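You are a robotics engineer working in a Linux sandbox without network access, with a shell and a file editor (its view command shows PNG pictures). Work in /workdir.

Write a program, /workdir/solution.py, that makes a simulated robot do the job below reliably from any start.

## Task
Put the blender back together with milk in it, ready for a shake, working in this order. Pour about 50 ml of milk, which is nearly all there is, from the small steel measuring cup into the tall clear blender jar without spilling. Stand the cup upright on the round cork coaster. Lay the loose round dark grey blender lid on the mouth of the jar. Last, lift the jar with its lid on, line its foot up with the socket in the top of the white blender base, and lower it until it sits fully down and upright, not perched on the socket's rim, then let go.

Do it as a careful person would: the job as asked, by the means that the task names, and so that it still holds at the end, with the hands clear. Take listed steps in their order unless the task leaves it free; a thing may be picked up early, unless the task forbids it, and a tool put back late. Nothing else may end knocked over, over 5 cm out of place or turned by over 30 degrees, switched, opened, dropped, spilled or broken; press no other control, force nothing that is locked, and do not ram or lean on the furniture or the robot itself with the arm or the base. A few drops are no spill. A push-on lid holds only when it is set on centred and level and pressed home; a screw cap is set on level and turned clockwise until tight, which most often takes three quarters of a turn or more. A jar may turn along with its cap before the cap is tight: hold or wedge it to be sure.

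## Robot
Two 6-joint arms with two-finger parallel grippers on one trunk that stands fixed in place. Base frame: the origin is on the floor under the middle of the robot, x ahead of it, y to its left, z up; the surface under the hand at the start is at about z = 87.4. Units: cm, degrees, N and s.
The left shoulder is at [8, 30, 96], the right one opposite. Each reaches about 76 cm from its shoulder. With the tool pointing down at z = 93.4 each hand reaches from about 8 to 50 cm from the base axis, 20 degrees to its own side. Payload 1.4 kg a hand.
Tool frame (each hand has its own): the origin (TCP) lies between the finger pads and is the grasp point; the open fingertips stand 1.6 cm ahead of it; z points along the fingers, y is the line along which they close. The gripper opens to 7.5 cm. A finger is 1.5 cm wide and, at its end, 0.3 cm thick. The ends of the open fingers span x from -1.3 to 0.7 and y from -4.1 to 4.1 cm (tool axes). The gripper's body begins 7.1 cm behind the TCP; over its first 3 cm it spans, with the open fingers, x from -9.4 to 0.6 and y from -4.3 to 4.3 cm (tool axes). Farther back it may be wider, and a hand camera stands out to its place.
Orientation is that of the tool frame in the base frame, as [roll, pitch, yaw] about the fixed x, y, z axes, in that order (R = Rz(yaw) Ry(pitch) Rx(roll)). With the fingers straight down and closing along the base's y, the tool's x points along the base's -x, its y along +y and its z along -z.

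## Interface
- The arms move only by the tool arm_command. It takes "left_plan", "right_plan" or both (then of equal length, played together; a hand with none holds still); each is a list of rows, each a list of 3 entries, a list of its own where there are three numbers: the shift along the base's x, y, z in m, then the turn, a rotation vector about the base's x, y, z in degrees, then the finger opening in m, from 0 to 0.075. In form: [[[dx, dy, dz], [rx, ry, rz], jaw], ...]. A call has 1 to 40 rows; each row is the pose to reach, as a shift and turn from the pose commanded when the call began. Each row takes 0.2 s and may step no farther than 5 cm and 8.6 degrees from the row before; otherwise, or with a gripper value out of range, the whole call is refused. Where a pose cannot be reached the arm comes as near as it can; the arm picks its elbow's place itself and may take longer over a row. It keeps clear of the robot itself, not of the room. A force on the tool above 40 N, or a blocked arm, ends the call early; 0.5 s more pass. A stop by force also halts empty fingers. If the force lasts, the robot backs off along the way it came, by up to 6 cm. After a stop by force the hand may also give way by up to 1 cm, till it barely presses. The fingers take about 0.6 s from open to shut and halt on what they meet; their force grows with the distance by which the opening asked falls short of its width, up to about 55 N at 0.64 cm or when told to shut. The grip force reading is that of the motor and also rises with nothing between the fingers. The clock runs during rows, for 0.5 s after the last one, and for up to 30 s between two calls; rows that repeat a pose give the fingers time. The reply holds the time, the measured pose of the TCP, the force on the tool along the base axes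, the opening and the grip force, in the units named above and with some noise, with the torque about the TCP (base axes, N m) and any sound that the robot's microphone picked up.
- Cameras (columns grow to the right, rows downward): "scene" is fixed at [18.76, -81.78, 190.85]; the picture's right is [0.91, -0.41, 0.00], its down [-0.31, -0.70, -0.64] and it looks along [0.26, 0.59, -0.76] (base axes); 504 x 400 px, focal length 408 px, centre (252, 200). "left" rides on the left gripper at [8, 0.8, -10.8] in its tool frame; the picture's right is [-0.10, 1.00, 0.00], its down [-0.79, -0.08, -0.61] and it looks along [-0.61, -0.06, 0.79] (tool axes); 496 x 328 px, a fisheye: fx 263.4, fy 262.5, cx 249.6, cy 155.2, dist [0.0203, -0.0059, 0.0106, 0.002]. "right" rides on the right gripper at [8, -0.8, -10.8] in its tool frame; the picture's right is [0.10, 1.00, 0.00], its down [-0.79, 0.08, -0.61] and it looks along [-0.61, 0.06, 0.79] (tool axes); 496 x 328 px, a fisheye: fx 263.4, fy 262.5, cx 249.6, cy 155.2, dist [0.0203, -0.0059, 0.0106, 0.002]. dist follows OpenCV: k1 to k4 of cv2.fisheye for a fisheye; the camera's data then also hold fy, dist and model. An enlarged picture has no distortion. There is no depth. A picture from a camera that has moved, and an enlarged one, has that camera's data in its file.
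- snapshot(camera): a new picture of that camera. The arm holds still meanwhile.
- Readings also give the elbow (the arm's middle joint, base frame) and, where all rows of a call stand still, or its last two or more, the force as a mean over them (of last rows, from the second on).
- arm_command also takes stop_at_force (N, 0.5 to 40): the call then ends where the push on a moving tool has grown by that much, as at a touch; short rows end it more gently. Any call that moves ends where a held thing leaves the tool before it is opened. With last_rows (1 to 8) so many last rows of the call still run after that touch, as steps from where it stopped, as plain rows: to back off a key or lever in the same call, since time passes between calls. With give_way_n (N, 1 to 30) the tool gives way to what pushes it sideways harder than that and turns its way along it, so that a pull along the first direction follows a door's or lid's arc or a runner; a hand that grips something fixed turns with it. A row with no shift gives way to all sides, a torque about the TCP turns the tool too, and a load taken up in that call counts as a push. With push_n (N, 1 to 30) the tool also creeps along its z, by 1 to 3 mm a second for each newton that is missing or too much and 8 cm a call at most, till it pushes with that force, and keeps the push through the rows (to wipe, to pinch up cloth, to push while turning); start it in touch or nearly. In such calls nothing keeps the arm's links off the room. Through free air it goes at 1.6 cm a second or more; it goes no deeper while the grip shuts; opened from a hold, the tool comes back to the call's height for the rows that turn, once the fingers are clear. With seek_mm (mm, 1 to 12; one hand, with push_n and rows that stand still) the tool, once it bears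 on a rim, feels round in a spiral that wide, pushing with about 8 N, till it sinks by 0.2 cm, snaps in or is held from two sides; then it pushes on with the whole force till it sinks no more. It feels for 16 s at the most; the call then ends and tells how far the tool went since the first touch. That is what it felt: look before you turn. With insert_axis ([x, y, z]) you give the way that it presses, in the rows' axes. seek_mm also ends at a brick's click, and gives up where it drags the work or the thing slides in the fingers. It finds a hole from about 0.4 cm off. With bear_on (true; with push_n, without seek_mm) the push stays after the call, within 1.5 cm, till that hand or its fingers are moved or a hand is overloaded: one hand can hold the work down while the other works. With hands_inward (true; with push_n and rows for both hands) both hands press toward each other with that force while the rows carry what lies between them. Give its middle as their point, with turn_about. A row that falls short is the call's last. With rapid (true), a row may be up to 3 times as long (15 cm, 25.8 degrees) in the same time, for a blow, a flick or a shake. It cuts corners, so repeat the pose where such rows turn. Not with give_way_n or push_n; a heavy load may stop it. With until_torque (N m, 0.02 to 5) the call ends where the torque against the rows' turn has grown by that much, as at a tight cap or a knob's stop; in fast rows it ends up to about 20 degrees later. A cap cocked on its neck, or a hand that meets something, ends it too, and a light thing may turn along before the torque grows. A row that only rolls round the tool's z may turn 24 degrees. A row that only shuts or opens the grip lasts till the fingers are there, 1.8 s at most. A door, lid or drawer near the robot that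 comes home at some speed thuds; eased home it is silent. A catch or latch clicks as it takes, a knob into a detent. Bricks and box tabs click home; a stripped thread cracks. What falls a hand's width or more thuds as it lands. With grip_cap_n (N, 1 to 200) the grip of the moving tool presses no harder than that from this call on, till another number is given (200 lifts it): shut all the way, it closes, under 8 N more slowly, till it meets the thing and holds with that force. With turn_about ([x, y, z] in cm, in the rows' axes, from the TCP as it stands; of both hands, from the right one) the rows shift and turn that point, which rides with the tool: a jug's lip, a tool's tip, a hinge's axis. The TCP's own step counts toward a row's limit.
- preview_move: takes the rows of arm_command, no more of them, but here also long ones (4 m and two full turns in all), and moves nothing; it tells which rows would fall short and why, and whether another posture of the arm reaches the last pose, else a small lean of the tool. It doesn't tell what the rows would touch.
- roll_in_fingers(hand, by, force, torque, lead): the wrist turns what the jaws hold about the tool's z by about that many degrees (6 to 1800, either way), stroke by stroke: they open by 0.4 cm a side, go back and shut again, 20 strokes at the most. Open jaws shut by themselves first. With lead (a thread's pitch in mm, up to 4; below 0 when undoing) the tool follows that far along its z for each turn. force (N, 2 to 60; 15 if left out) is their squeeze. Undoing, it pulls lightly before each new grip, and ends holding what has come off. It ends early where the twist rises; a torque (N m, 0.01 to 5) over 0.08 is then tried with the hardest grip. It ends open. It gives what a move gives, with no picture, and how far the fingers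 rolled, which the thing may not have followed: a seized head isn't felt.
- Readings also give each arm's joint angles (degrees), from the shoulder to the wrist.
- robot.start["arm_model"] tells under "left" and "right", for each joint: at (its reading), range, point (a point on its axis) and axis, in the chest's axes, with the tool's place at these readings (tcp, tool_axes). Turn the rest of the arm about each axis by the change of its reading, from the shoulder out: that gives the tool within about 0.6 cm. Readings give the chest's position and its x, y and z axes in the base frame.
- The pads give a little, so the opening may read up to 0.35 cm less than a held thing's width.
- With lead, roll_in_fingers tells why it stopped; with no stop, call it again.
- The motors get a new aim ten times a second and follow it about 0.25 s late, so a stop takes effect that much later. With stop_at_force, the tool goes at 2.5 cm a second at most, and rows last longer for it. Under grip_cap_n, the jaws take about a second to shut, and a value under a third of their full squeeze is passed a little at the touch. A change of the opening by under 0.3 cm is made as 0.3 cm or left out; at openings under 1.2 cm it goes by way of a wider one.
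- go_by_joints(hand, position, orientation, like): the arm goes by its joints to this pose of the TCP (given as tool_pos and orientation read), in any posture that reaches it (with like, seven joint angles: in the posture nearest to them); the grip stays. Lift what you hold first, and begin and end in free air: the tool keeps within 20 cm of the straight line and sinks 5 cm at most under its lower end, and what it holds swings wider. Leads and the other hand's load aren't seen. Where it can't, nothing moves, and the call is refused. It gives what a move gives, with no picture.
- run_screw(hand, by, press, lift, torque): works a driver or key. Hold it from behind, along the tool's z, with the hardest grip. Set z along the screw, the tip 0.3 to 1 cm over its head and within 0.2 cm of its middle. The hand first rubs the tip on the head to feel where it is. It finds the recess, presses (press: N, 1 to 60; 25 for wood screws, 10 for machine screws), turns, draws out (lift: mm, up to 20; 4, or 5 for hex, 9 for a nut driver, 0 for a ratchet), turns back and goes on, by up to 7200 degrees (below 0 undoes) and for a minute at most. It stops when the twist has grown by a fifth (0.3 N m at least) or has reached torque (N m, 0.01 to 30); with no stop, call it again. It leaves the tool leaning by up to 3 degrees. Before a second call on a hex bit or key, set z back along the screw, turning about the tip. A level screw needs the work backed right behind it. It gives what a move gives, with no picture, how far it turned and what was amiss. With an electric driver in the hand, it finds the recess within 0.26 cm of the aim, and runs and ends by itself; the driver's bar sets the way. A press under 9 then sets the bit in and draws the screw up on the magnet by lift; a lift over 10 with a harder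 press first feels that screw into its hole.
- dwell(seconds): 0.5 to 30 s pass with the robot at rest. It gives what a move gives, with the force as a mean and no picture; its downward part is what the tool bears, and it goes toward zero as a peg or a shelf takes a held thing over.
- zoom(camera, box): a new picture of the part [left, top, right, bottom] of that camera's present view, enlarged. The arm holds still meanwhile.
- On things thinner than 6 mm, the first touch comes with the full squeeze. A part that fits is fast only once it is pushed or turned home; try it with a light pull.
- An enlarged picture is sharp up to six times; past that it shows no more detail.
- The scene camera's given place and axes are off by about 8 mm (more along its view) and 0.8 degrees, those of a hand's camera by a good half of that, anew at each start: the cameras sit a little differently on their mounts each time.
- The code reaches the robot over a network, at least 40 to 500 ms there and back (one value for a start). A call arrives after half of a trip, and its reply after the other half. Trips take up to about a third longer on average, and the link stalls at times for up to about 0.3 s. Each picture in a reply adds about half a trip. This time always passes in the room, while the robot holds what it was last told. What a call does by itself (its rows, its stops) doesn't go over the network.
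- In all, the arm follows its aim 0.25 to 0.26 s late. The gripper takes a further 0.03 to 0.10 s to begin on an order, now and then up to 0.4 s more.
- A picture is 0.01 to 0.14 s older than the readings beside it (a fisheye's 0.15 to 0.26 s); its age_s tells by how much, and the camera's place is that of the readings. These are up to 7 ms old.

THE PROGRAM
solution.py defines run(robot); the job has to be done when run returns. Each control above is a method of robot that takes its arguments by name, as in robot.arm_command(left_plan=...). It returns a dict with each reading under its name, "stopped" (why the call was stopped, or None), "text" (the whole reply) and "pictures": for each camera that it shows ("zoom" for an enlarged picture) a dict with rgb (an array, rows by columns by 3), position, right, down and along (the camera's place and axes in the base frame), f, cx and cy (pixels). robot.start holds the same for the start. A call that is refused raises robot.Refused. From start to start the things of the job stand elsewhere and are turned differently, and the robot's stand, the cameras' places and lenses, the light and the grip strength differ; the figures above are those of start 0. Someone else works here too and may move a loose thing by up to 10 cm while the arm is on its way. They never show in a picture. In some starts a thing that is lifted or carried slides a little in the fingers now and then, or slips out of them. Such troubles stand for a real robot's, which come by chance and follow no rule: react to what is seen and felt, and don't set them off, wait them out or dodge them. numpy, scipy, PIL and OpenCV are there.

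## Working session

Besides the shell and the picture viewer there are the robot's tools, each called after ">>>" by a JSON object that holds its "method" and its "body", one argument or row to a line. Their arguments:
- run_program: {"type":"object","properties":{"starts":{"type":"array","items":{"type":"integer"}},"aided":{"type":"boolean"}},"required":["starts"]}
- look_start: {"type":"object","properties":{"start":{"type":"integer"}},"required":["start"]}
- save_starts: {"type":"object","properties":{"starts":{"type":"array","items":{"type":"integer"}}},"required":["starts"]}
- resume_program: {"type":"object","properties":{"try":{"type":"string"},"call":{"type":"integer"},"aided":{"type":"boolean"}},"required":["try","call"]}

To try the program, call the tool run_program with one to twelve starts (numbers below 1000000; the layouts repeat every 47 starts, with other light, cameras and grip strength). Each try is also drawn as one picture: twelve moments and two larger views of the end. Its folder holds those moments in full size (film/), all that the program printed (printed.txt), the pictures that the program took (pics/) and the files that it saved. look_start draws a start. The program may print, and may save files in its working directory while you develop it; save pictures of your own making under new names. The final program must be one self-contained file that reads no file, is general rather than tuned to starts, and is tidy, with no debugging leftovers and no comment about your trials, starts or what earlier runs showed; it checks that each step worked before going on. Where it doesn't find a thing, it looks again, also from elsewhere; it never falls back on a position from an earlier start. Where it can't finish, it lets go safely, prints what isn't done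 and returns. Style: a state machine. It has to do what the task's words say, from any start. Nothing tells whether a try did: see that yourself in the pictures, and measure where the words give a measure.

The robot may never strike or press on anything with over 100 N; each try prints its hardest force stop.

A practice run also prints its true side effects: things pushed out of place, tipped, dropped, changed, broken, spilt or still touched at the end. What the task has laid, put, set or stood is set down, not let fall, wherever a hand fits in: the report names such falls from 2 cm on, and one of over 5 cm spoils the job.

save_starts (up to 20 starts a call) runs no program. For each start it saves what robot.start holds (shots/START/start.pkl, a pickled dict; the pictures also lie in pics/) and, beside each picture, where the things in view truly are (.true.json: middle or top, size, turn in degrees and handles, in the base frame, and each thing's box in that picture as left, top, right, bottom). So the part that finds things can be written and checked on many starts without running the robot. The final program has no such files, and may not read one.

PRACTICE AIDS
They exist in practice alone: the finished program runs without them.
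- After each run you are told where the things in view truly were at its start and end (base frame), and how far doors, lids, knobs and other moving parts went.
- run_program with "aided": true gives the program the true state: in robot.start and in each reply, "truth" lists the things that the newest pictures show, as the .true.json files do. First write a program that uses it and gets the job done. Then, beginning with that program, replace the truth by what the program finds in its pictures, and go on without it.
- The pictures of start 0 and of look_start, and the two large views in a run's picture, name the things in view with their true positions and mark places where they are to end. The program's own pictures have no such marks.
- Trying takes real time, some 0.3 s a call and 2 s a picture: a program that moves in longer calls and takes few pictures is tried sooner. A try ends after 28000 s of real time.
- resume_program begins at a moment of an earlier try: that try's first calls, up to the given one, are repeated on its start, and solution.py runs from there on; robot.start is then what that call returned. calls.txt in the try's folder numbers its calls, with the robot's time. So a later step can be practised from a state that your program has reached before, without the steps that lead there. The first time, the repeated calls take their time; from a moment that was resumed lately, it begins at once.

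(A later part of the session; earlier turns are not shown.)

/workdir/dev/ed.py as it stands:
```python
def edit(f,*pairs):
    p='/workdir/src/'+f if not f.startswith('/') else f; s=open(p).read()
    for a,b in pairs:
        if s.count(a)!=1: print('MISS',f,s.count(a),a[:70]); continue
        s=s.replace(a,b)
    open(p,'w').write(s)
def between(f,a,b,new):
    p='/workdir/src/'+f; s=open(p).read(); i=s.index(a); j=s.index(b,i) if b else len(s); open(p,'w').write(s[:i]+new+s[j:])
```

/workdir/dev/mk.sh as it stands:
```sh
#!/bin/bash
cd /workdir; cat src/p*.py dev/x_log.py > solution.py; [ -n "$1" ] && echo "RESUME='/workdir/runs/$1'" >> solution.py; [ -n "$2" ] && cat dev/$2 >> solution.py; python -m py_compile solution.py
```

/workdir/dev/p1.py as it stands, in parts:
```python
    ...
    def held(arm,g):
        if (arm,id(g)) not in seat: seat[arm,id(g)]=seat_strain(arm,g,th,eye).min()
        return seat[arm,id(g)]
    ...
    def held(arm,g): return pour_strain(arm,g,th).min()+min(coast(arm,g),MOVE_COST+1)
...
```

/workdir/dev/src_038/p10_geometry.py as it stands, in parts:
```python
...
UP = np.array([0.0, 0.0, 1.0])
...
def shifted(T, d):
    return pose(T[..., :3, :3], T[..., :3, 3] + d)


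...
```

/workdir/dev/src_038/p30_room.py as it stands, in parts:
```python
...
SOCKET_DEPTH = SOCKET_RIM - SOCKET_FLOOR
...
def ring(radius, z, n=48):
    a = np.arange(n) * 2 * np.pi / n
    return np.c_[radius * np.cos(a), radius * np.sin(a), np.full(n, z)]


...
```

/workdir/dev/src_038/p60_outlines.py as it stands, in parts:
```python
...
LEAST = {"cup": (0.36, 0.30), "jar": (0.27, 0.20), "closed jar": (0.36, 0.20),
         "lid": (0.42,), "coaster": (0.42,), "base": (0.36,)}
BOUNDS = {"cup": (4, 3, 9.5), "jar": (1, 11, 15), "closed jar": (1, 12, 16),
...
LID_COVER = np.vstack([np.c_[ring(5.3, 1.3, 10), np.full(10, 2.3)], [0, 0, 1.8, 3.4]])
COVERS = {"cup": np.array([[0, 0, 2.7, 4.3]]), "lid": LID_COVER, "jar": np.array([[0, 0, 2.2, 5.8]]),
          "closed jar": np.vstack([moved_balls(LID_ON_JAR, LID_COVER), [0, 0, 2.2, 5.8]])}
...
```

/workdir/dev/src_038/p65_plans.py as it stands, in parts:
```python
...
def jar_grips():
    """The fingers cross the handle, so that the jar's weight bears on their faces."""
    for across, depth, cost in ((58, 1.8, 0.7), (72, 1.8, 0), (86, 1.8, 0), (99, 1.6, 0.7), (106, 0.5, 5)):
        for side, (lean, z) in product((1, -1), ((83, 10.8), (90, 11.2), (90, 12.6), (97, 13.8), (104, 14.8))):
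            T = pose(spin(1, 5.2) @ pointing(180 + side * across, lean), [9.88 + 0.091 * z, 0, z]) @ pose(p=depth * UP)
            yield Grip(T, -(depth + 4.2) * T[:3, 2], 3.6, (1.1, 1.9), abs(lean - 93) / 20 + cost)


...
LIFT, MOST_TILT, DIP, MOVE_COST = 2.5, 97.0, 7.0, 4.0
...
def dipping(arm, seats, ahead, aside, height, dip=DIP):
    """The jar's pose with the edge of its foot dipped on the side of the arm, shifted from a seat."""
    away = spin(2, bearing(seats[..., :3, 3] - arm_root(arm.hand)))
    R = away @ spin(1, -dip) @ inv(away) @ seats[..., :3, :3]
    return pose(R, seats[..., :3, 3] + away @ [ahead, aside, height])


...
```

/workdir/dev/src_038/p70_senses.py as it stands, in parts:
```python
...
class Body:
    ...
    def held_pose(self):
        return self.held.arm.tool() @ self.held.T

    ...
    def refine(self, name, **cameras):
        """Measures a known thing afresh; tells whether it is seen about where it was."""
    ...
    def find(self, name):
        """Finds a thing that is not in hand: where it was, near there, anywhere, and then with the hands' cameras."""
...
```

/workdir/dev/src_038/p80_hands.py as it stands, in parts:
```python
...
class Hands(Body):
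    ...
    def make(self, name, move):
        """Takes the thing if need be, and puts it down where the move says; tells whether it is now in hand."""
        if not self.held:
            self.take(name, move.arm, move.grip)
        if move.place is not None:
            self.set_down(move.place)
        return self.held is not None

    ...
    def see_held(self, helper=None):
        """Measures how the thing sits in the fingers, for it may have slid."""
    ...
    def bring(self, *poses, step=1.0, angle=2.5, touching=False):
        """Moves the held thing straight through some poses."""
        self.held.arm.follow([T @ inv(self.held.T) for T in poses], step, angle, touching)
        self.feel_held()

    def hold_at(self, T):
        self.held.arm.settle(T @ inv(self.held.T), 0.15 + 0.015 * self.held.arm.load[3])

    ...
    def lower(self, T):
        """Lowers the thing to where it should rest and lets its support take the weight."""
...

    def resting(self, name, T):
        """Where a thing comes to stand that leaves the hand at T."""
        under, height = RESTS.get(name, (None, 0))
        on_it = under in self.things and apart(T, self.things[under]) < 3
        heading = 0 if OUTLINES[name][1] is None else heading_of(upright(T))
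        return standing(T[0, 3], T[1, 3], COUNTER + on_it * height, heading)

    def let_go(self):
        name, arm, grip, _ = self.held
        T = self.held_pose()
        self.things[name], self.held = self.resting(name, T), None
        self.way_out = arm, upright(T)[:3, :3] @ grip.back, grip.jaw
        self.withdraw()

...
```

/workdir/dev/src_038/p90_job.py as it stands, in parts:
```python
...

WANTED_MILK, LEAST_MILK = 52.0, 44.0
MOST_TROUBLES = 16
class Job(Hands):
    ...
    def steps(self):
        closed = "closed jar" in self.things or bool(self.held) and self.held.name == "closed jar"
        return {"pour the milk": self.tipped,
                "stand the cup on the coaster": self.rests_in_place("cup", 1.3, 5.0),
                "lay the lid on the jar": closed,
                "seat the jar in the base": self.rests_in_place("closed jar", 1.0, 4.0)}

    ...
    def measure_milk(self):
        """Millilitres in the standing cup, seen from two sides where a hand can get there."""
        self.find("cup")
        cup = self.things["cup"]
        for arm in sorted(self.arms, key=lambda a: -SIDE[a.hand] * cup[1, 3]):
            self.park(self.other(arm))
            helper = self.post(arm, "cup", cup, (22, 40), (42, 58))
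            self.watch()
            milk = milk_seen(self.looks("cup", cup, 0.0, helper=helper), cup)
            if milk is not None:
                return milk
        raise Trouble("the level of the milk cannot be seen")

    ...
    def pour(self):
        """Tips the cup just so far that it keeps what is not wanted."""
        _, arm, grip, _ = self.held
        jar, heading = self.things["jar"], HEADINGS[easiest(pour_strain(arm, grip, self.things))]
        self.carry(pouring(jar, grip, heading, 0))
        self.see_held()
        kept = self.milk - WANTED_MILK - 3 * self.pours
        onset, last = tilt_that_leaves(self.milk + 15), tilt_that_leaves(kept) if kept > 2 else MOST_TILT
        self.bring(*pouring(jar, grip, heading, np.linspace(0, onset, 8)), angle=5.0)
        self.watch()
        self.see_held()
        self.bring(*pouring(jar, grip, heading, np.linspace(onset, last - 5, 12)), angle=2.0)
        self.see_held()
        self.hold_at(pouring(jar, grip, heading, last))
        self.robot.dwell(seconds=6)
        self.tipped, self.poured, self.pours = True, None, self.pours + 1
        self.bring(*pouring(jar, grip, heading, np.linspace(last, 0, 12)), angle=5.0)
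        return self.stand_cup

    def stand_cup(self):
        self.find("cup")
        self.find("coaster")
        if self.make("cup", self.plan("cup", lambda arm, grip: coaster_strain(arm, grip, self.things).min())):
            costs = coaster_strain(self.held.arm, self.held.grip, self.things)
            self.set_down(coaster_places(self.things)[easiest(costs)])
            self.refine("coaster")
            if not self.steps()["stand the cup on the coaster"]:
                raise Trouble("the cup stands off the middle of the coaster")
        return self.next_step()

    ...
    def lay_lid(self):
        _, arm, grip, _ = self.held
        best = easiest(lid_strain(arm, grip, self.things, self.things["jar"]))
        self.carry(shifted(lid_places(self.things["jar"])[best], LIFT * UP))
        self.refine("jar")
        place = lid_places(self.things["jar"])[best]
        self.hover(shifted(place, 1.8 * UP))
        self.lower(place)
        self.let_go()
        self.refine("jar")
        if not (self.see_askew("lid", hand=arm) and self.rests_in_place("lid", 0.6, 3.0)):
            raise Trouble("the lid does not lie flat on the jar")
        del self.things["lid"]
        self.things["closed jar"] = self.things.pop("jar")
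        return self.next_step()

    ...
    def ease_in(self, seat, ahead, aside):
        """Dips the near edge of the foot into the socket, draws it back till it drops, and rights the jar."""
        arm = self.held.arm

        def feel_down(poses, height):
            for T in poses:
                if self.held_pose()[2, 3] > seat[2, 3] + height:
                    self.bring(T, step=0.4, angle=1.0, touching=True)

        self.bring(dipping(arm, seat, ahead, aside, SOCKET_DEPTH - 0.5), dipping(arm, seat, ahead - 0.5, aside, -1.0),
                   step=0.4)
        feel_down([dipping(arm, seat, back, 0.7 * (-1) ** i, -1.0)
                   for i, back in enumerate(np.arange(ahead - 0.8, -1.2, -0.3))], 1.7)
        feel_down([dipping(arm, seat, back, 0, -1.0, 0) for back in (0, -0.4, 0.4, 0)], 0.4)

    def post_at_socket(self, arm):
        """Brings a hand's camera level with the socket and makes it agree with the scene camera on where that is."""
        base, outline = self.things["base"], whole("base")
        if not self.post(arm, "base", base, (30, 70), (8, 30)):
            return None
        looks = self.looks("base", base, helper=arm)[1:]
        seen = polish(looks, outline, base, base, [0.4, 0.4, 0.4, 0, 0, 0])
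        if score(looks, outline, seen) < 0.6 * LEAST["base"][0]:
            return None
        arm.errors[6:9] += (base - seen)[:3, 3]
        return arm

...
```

```bash
cd /workdir/dev && cat > e1.py <<'E'
from ed import *
edit('p60_outlines',
('"coaster": (0.42,)','"coaster": (0.5,)'),
('''COVERS = {"cup": np.array([[0, 0, 2.7, 4.3]]), "lid": LID_COVER,''',
'''CUP_COVER = np.vstack([np.c_[ring(2.5, 1.0, 12), np.full(12, 1.7)], [0, 0, 2.7, 4.3]])
COVERS = {"cup": CUP_COVER, "lid": LID_COVER,'''))
edit('p65_plans',
('((58, 1.8, 0.7), (72, 1.8, 0), (86, 1.8, 0), (99, 1.6, 0.7), (106, 0.5, 5))','((58, 2.1, 1.5), (72, 2.1, 0.4), (86, 2.1, 0), (99, 1.8, 0.7), (106, 0.5, 5))'))
edit('p80_hands',
('''        self.see_held()
        self.failed_grips.pop()''','''        self.see_held()
        self.hold_at(shifted(T, LIFT * UP))
        self.failed_grips.pop()'''),
('''    def resting(self''','''    def feel_down(self, poses, height):
        """Slides the held thing over what it bears on, through the poses, until it has sunk below a height."""
        for T in poses:
            if self.held_pose()[2, 3] > height:
                self.bring(T, step=0.4, angle=1.0, touching=True)

    def resting(self'''))
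edit('p90_job',
('WANTED_MILK, LEAST_MILK = 52.0','WANTED_MILK, LEAST_MILK = 53.0'),
('''        self.find("cup")
        self.find("coaster")
        if self.make''','''        if not self.held:
            self.find("cup")
            self.find("coaster")
        if self.make'''),
('''            self.refine("coaster")
            if not self.steps()''','''            self.find("coaster")
            if not self.steps()'''),
('''        self.find("cup")
        self.refine("coaster")''','''        self.find("cup")
        self.find("coaster")'''),
('''        self.lower(place)
        self.let_go()''','''        self.lower(place)
        self.feel_down(shifted(place, ring(0.4, -0.5, 7)), place[2, 3] + 0.2)
        self.let_go()'''))
between('p90_job','''        arm = self.held.arm

        def feel_down''','''    def post_at_socket''','''        arm, floor = self.held.arm, seat[2, 3]
        self.bring(dipping(arm, seat, ahead, aside, SOCKET_DEPTH - 0.5), dipping(arm, seat, ahead - 0.5, aside, -1.0),
                   step=0.4)
        self.feel_down([dipping(arm, seat, back, 0.7 * (-1) ** i, -1.0)
                        for i, back in enumerate(np.arange(ahead - 0.8, -1.2, -0.3))], floor + 1.7)
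        self.feel_down([dipping(arm, seat, back, 0, -1.0, 0) for back in (0, -0.4, 0.4, 0)], floor + 0.4)

''')
E
cat ed.py; python e1.py; grep -n -A12 "def ease_in" ../src/p90_job.py; cat p2.py
```

```text
def edit(f,*pairs):
    p='/workdir/src/'+f if not f.startswith('/') else f; s=open(p).read()
    for a,b in pairs:
        if s.count(a)!=1: print('MISS',f,s.count(a),a[:70]); continue
        s=s.replace(a,b)
    open(p,'w').write(s)
def between(f,a,b,new):
    p='/workdir/src/'+f; s=open(p).read(); i=s.index(a); j=s.index(b,i) if b else len(s); open(p,'w').write(s[:i]+new+s[j:])
206:    def ease_in(self, seat, ahead, aside):
207-        """Dips the near edge of the foot into the socket, draws it back till it drops, and rights the jar."""
208-        arm = self.held.arm
209-
210-        def feel_down(poses, height):
211-            for T in poses:
212-                if self.held_pose()[2, 3] > seat[2, 3] + height:
213-                    self.bring(T, step=0.4, angle=1.0, touching=True)
214-
215-        self.bring(dipping(arm, seat, ahead, aside, SOCKET_DEPTH - 0.5), dipping(arm, seat, ahead - 0.5, aside, -1.0),
216-                   step=0.4)
217-        feel_down([dipping(arm, seat, back, 0.7 * (-1) ** i, -1.0)
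218-                   for i, back in enumerate(np.arange(ahead - 0.8, -1.2, -0.3))], 1.7)
from lib import *
import warnings; warnings.simplefilter('ignore')
def sim(s):
    th,arms,eye=layout(s); J=Job(FakeRobot(load(s))); J.things=th; out='%d cup%s'%(s,fmt(th['cup']))
    for a in J.arms: a.q=PARKED
    def fin(arm,g): return pour_strain(arm,g,J.things).min()+min(coaster_strain(arm,g,J.things).min(),MOVE_COST+1)
    def chain(n,*f):
        nonlocal out
        for k in range(5):
            m=J.plan(n,*f); out+=' [%.1f %s %s]'%(m.cost,m.arm.hand[0],gname(n,m.grip))
            if m.place is None: return m
            th[n]=m.place; out+=fmt(m.place)
        raise Trouble('LOOP')
    try:
        m=chain('cup',fin); c=coaster_strain(m.arm,m.grip,th); out+=' co%.1f'%c.min()
        th['cup']=coaster_places(th)[c.argmin() if np.isfinite(c.min()) else 10]; out+=' |jar'+fmt(th['jar'])
        chain('jar',J.seating_cost,lambda jars: lid_strain_at(J.arms,th,jars)); out+=' |lid'
        chain('lid',lambda arm,g: lid_strain(arm,g,th,th['jar']).min())
    except Trouble as e: out+=' !!'+str(e)
    return out
for s in eval(sys.argv[1]): t=time.time(); print(sim(s),'%.0fs'%(time.time()-t),flush=True)Traceback (most recent call last):
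  File "/workdir/dev/e1.py", line 2, in <module>
    edit('p60_outlines',
    ~~~~^^^^^^^^^^^^^^^^
    ('"coaster": (0.42,)','"coaster": (0.5,)'),
    ^^^^^^^^^^^^^^^^^^^^^^^^^^^^^^^^^^^^^^^^^^^
    ('''COVERS = {"cup": np.array([[0, 0, 2.7, 4.3]]), "lid": LID_COVER,''',
    ^^^^^^^^^^^^^^^^^^^^^^^^^^^^^^^^^^^^^^^^^^^^^^^^^^^^^^^^^^^^^^^^^^^^^^^^
    '''CUP_COVER = np.vstack([np.c_[ring(2.5, 1.0, 12), np.full(12, 1.7)], [0, 0, 2.7, 4.3]])
    ^^^^^^^^^^^^^^^^^^^^^^^^^^^^^^^^^^^^^^^^^^^^^^^^^^^^^^^^^^^^^^^^^^^^^^^^^^^^^^^^^^^^^^^^^
    COVERS = {"cup": CUP_COVER, "lid": LID_COVER,'''))
    ^^^^^^^^^^^^^^^^^^^^^^^^^^^^^^^^^^^^^^^^^^^^^^^^^^
  File "/workdir/dev/ed.py", line 2, in edit
    p='/workdir/src/'+f if not f.startswith('/') else f; s=open(p).read()
                                                           ~~~~^^^
FileNotFoundError: [Errno 2] No such file or directory: '/workdir/src/p60_outlines'
```

```bash
cd /workdir/dev && export OMP_NUM_THREADS=1 && sed -i "s/'\(p[0-9][0-9]_[a-z]*\)',/'\1.py',/" e1.py && python e1.py; (python p2.py "range(0,24)" > o1.txt &  python p2.py "range(24,47)" > o2.txt; wait); cat o1.txt o2.txt | sed 's/ *\[/[/g' | cut -c1-210
```

```text
0 cup(54,-33,-173)[0.0 r hdl52] co0.0 |jar(48,-9,63)[5.5 r b99/l89/z13](44,-8,135)[0.3 r b73/l99/z14] |lid[0.1 r hdl52] 3s
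1 cup(55,-29,-177)[0.0 r hdl52] co0.0 |jar(52,-15,0)[11.2 r b-105/l82/z11](48,-28,-105)[0.5 r b-73/l99/z14] |lid[0.1 r hdl52] 3s
2 cup(47,-26,155)[0.5 r hdl58] co0.2 |jar(51,2,-93)[5.2 l b-86/l90/z13](44,6,-120)[0.9 r b-58/l93/z11] |lid[4.7 r hdl52](44,-18,-30)[0.1 l hdl52] 3s
3 cup(46,-25,1)[6.7 r rim25](44,-24,-120)[0.0 r hdl52] co0.0 |jar(49,-5,141)[5.1 r b86/l90/z13](44,-8,135)[0.8 r b58/l93/z11] |lid[0.1 r hdl52] 4s
4 cup(47,-21,-3)[6.6 r rim45](44,-18,-105)[0.5 r hdl58] co0.2 |jar(51,1,-92)[5.2 l b-86/l90/z13](44,6,-120)[0.9 r b-58/l93/z11] |lid[4.7 r hdl52](44,-18,-30)[0.1 l hdl52] 4s
5 cup(47,-33,-6)[6.2 r rim25](44,-28,-120)[0.0 r hdl52] co0.0 |jar(44,-11,-24)[6.5 r b-99/l89/z13](44,-8,-90)[1.6 r b-73/l99/z14] |lid[0.1 r hdl52] 4s
6 cup(49,-18,174)[0.2 r hdl52] co0.0 |jar(50,-1,162)[5.3 r b86/l90/z13](44,-8,135)[0.9 r b58/l93/z11] |lid[0.1 r hdl52] 2s
7 cup(46,-31,168)[0.0 r hdl52] co0.0 |jar(45,-5,-107)[2.3 r b-86/l90/z13] |lid[1.5 r hdl52] 1s
8 cup(44,-19,7)[6.5 r rim45](44,-18,-105)[0.5 r hdl58] co0.2 |jar(52,0,0)[6.5 r b-99/l89/z13](44,6,-90)[1.4 r b-59/l100/z14] |lid[4.7 r hdl52](44,-18,30)[0.1 l hdl52] 4s
9 cup(40,-30,40)[6.2 r rim25](39,-28,120)[0.1 l hdl52] co0.0 |jar(42,-7,164)[0.1 r b86/l90/z13] |lid[0.1 r hdl52] 3s
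10 cup(48,-34,34)[10.3 r rim45](44,-34,120)[4.2 r hdl15](44,-34,150)[0.0 r hdl52] co0.0 |jar(49,-12,167)[5.2 r b86/l90/z13](44,-14,120)[0.8 r b58/l93/z11] |lid[0.1 r hdl52] 5s
11 cup(53,-16,-156)[0.1 r hdl52] co0.0 |jar(49,0,159)[5.2 r b86/l90/z13](44,6,165)[0.9 r b58/l93/z11] |lid[4.7 r hdl52](44,-18,30)[0.1 l hdl52] 3s
12 cup(41,-25,-75)[6.1 r rim25](44,-24,-150)[0.0 r hdl52] co0.0 |jar(48,-11,178)[1.5 r b58/l93/z13] |lid[0.7 r hdl52] 2s
13 cup(51,-27,97)[6.3 r rim45](52,-24,165)[0.2 r hdl52] co0.0 |jar(51,-3,93)[5.2 r b86/l90/z13](44,-8,135)[0.8 r b58/l93/z11] |lid[0.1 r hdl52] 4s
14 cup(48,-30,-170)[0.0 r hdl52] co0.0 |jar(49,-16,-174)[2.6 r b58/l93/z13] |lid[0.3 r hdl52] 1s
15 cup(48,-17,-59)[6.5 r rim45](48,-18,-165)[0.5 r hdl58] co0.2 |jar(52,0,0)[6.3 r b-99/l89/z13](44,-8,-90)[1.1 r b-59/l100/z14] |lid[0.1 r hdl52] 4s
16 cup(55,-24,136)[1.0 l hdl58] co0.2 |jar(51,-3,167)[5.2 r b86/l90/z13](44,-8,135)[0.8 r b58/l93/z11] |lid[0.1 r hdl52] 3s
17 cup(55,-22,-166)[0.5 r hdl58] co0.2 |jar(50,1,-99)[5.2 l b-86/l90/z13](44,6,-165)[0.9 r b58/l93/z11] |lid[4.7 r hdl52](44,-18,30)[0.1 l hdl52] 3s
18 cup(49,-24,-73)[6.0 r rim45](48,-24,-150)[0.0 r hdl52] co0.0 |jar(43,-9,-7)[7.2 r b-99/l89/z13](44,-8,-90)[1.9 r b-59/l100/z14] |lid[0.1 r hdl52] 4s
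19 cup(44,-23,90)[6.5 r rim25](44,-24,120)[0.5 l hdl58] co0.2 |jar(52,0,0)[6.3 r b-99/l89/z13](44,-8,-90)[1.1 r b-59/l100/z14] |lid[0.1 r hdl52] 4s
20 cup(57,-29,-178)[0.0 r hdl52] co0.0 |jar(50,-12,172)[5.1 r b72/l92/z13](48,-18,120)[0.3 r b73/l99/z14] |lid[0.1 r hdl52] 2s
21 cup(56,-22,-173)[0.1 r hdl52] co0.1 |jar(44,-3,-82)[5.4 r b-86/l90/z13](44,-8,-90)[1.1 r b-59/l100/z14] |lid[0.1 r hdl52] 2s
22 cup(46,-30,104)[6.2 r rim25](48,-28,150)[0.1 r hdl52] co0.0 |jar(52,-5,0)[6.5 r b-99/l89/z13](44,-8,-90)[0.7 r b-73/l99/z14] |lid[0.1 r hdl52] 4s
23 cup(50,-18,131)[0.6 l hdl52] co0.0 |jar(47,4,12)[6.7 r b-99/l89/z13](44,6,-90)[1.1 r b-59/l100/z14] |lid[4.7 r hdl52](44,-18,30)[0.1 l hdl52] 3s
24 cup(56,-30,-173)[0.0 r hdl52] co0.0 |jar(52,-15,0)[12.0 r b-105/l82/z11](44,-28,-105)[1.3 r b-58/l93/z11] |lid[0.1 r hdl52] 3s
25 cup(39,-25,21)[6.6 r rim25](44,-24,120)[0.5 l hdl58] co0.2 |jar(53,-3,88)[5.5 r b86/l90/z13](44,-8,135)[1.1 r b58/l93/z11] |lid[0.1 r hdl52] 4s
26 cup(41,-24,64)[6.6 r rim25](44,-24,120)[0.5 l hdl58] co0.2 |jar(52,0,0)[7.0 r b-99/l89/z13](44,6,-90)[1.8 r b-59/l100/z14] |lid[4.7 r hdl52](44,-18,30)[0.1 l hdl52] 5s
27 cup(48,-23,102)[6.5 r rim25](48,-24,135)[0.5 l hdl58] co0.2 |jar(52,0,0)[7.2 r b-99/l89/z13](44,6,-90)[2.0 r b-59/l100/z14] |lid[4.7 r hdl52](44,-18,30)[0.1 l hdl52] 5s
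28 cup(43,-32,10)[6.9 r rim25](48,-34,-120)[0.5 r hdl52] co0.0 |jar(51,-15,106)[4.6 r b86/l90/z13](48,-18,120)[0.3 r b73/l99/z14] |lid[0.1 r hdl52] 4s
29 cup(49,-23,-170)[0.0 r hdl52] co0.0 |jar(52,-10,0)[8.3 r b-98/l82/z11](44,-8,-90)[1.4 r b-73/l99/z14] |lid[0.1 r hdl52] 2s
30 cup(42,-28,-1)[6.1 r rim25](44,-28,-120)[0.0 r hdl52] co0.0 |jar(47,-8,-95)[1.4 r b-73/l99/z14] |lid[1.0 r hdl52] 2s
31 cup(55,-36,170)[0.0 r hdl52] co0.0 |jar(43,-9,-17)[6.3 r b-99/l89/z13](44,-8,-90)[1.4 r b-73/l99/z14] |lid[0.1 r hdl52] 2s
32 cup(43,-21,-3)[6.9 r rim25](44,-24,-105)[0.8 r hdl52] co0.0 |jar(47,-8,86)[5.1 r b86/l90/z13](44,-8,135)[0.8 r b58/l93/z11] |lid[0.1 r hdl52] 4s
33 cup(41,-24,37)[6.1 r rim25](44,-24,120)[0.0 l hdl52] co0.0 |jar(46,2,5)[6.2 r b-99/l89/z13](44,6,-90)[1.1 r b-59/l100/z14] |lid[4.7 r hdl52](44,-18,30)[0.1 l hdl52] 4s
34 cup(53,-23,175)[0.0 r hdl52] co0.0 |jar(51,-3,-166)[5.3 l b-72/l92/z13](44,-8,-120)[0.5 r b-72/l92/z11] |lid[0.1 r hdl52] 3s
35 cup(48,-23,95)[6.5 r rim25](48,-24,120)[0.5 l hdl58] co0.2 |jar(52,0,0)[6.3 r b-99/l89/z13](44,-8,-90)[1.1 r b-59/l100/z14] |lid[0.1 r hdl52] 4s
36 cup(52,-28,-93)[6.0 r rim45](52,-28,-165)[0.0 r hdl52] co0.0 |jar(42,-10,0)[5.8 l b86/l90/z13](44,-8,105)[0.7 r b72/l92/z11] |lid[0.1 r hdl52] 4s
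37 cup(46,-23,-19)[6.7 r rim25](44,-24,-120)[0.0 r hdl52] co0.0 |jar(44,-6,89)[5.1 r b86/l90/z13](44,-8,135)[0.8 r b58/l93/z11] |lid[0.1 r hdl52] 4s
38 cup(49,-19,-145)[4.0 r hdl15](48,-18,165)[0.0 l hdl52] co0.0 |jar(43,10,92)[5.7 l b86/l90/z13](44,16,120)[1.4 r b73/l106/z15] |lid[4.7 r hdl52](44,-18,0)[0.1 l hdl52] 5s
39 cup(47,-25,-79)[6.0 r rim25](48,-24,-165)[0.0 r hdl52] co0.0 |jar(47,-10,-5)[6.9 r b-100/l96/z14](44,-8,-90)[1.0 r b-73/l99/z14] |lid[0.1 r hdl52] 4s
40 cup(43,-31,88)[6.1 r rim45](44,-28,150)[0.0 r hdl52] co0.0 |jar(44,-4,-3)[6.6 r b-99/l89/z13](44,-8,-90)[1.5 r b-59/l100/z14] |lid[0.1 r hdl52] 4s
41 cup(43,-24,-20)[6.1 r rim45](43,-28,-120)[0.0 r hdl52] co0.0 |jar(47,-5,0)[6.2 r b-99/l89/z13](43,-8,-90)[0.6 r b-86/l90/z13] |lid[0.1 r hdl52] 4s
42 cup(47,-26,164)[0.0 r hdl52] co0.0 |jar(47,-10,0)[4.0 r b-100/l96/z14] |lid[0.5 r hdl52] 1s
43 cup(51,-26,168)[0.0 r hdl52] co0.0 |jar(44,-9,4)[5.8 l b86/l90/z13](44,-8,105)[0.9 r b72/l92/z11] |lid[0.1 r hdl52] 3s
44 cup(54,-18,-126)[2.1 r hdl58] co1.2 |jar(46,-3,2)[7.2 r b-99/l89/z13](44,-8,-90)[1.7 r b-59/l100/z14] |lid[0.1 r hdl52] 3s
45 cup(53,-15,-172)[0.5 r hdl58] co0.2 |jar(46,-0,-8)[6.6 r b-99/l89/z13](44,6,-90)[1.5 r b-59/l100/z14] |lid[4.7 r hdl52](44,-18,30)[0.1 l hdl52] 3s
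46 cup(44,-30,-11)[6.0 r rim45](44,-28,-120)[0.0 r hdl52] co0.0 |jar(48,-6,-173)[4.7 l b-86/l90/z13](44,-8,-120)[0.5 r b-72/l92/z11] |lid[0.1 r hdl52] 4s
```

```bash
cd /workdir && dev/mk.sh
```

```text
(no output)
```

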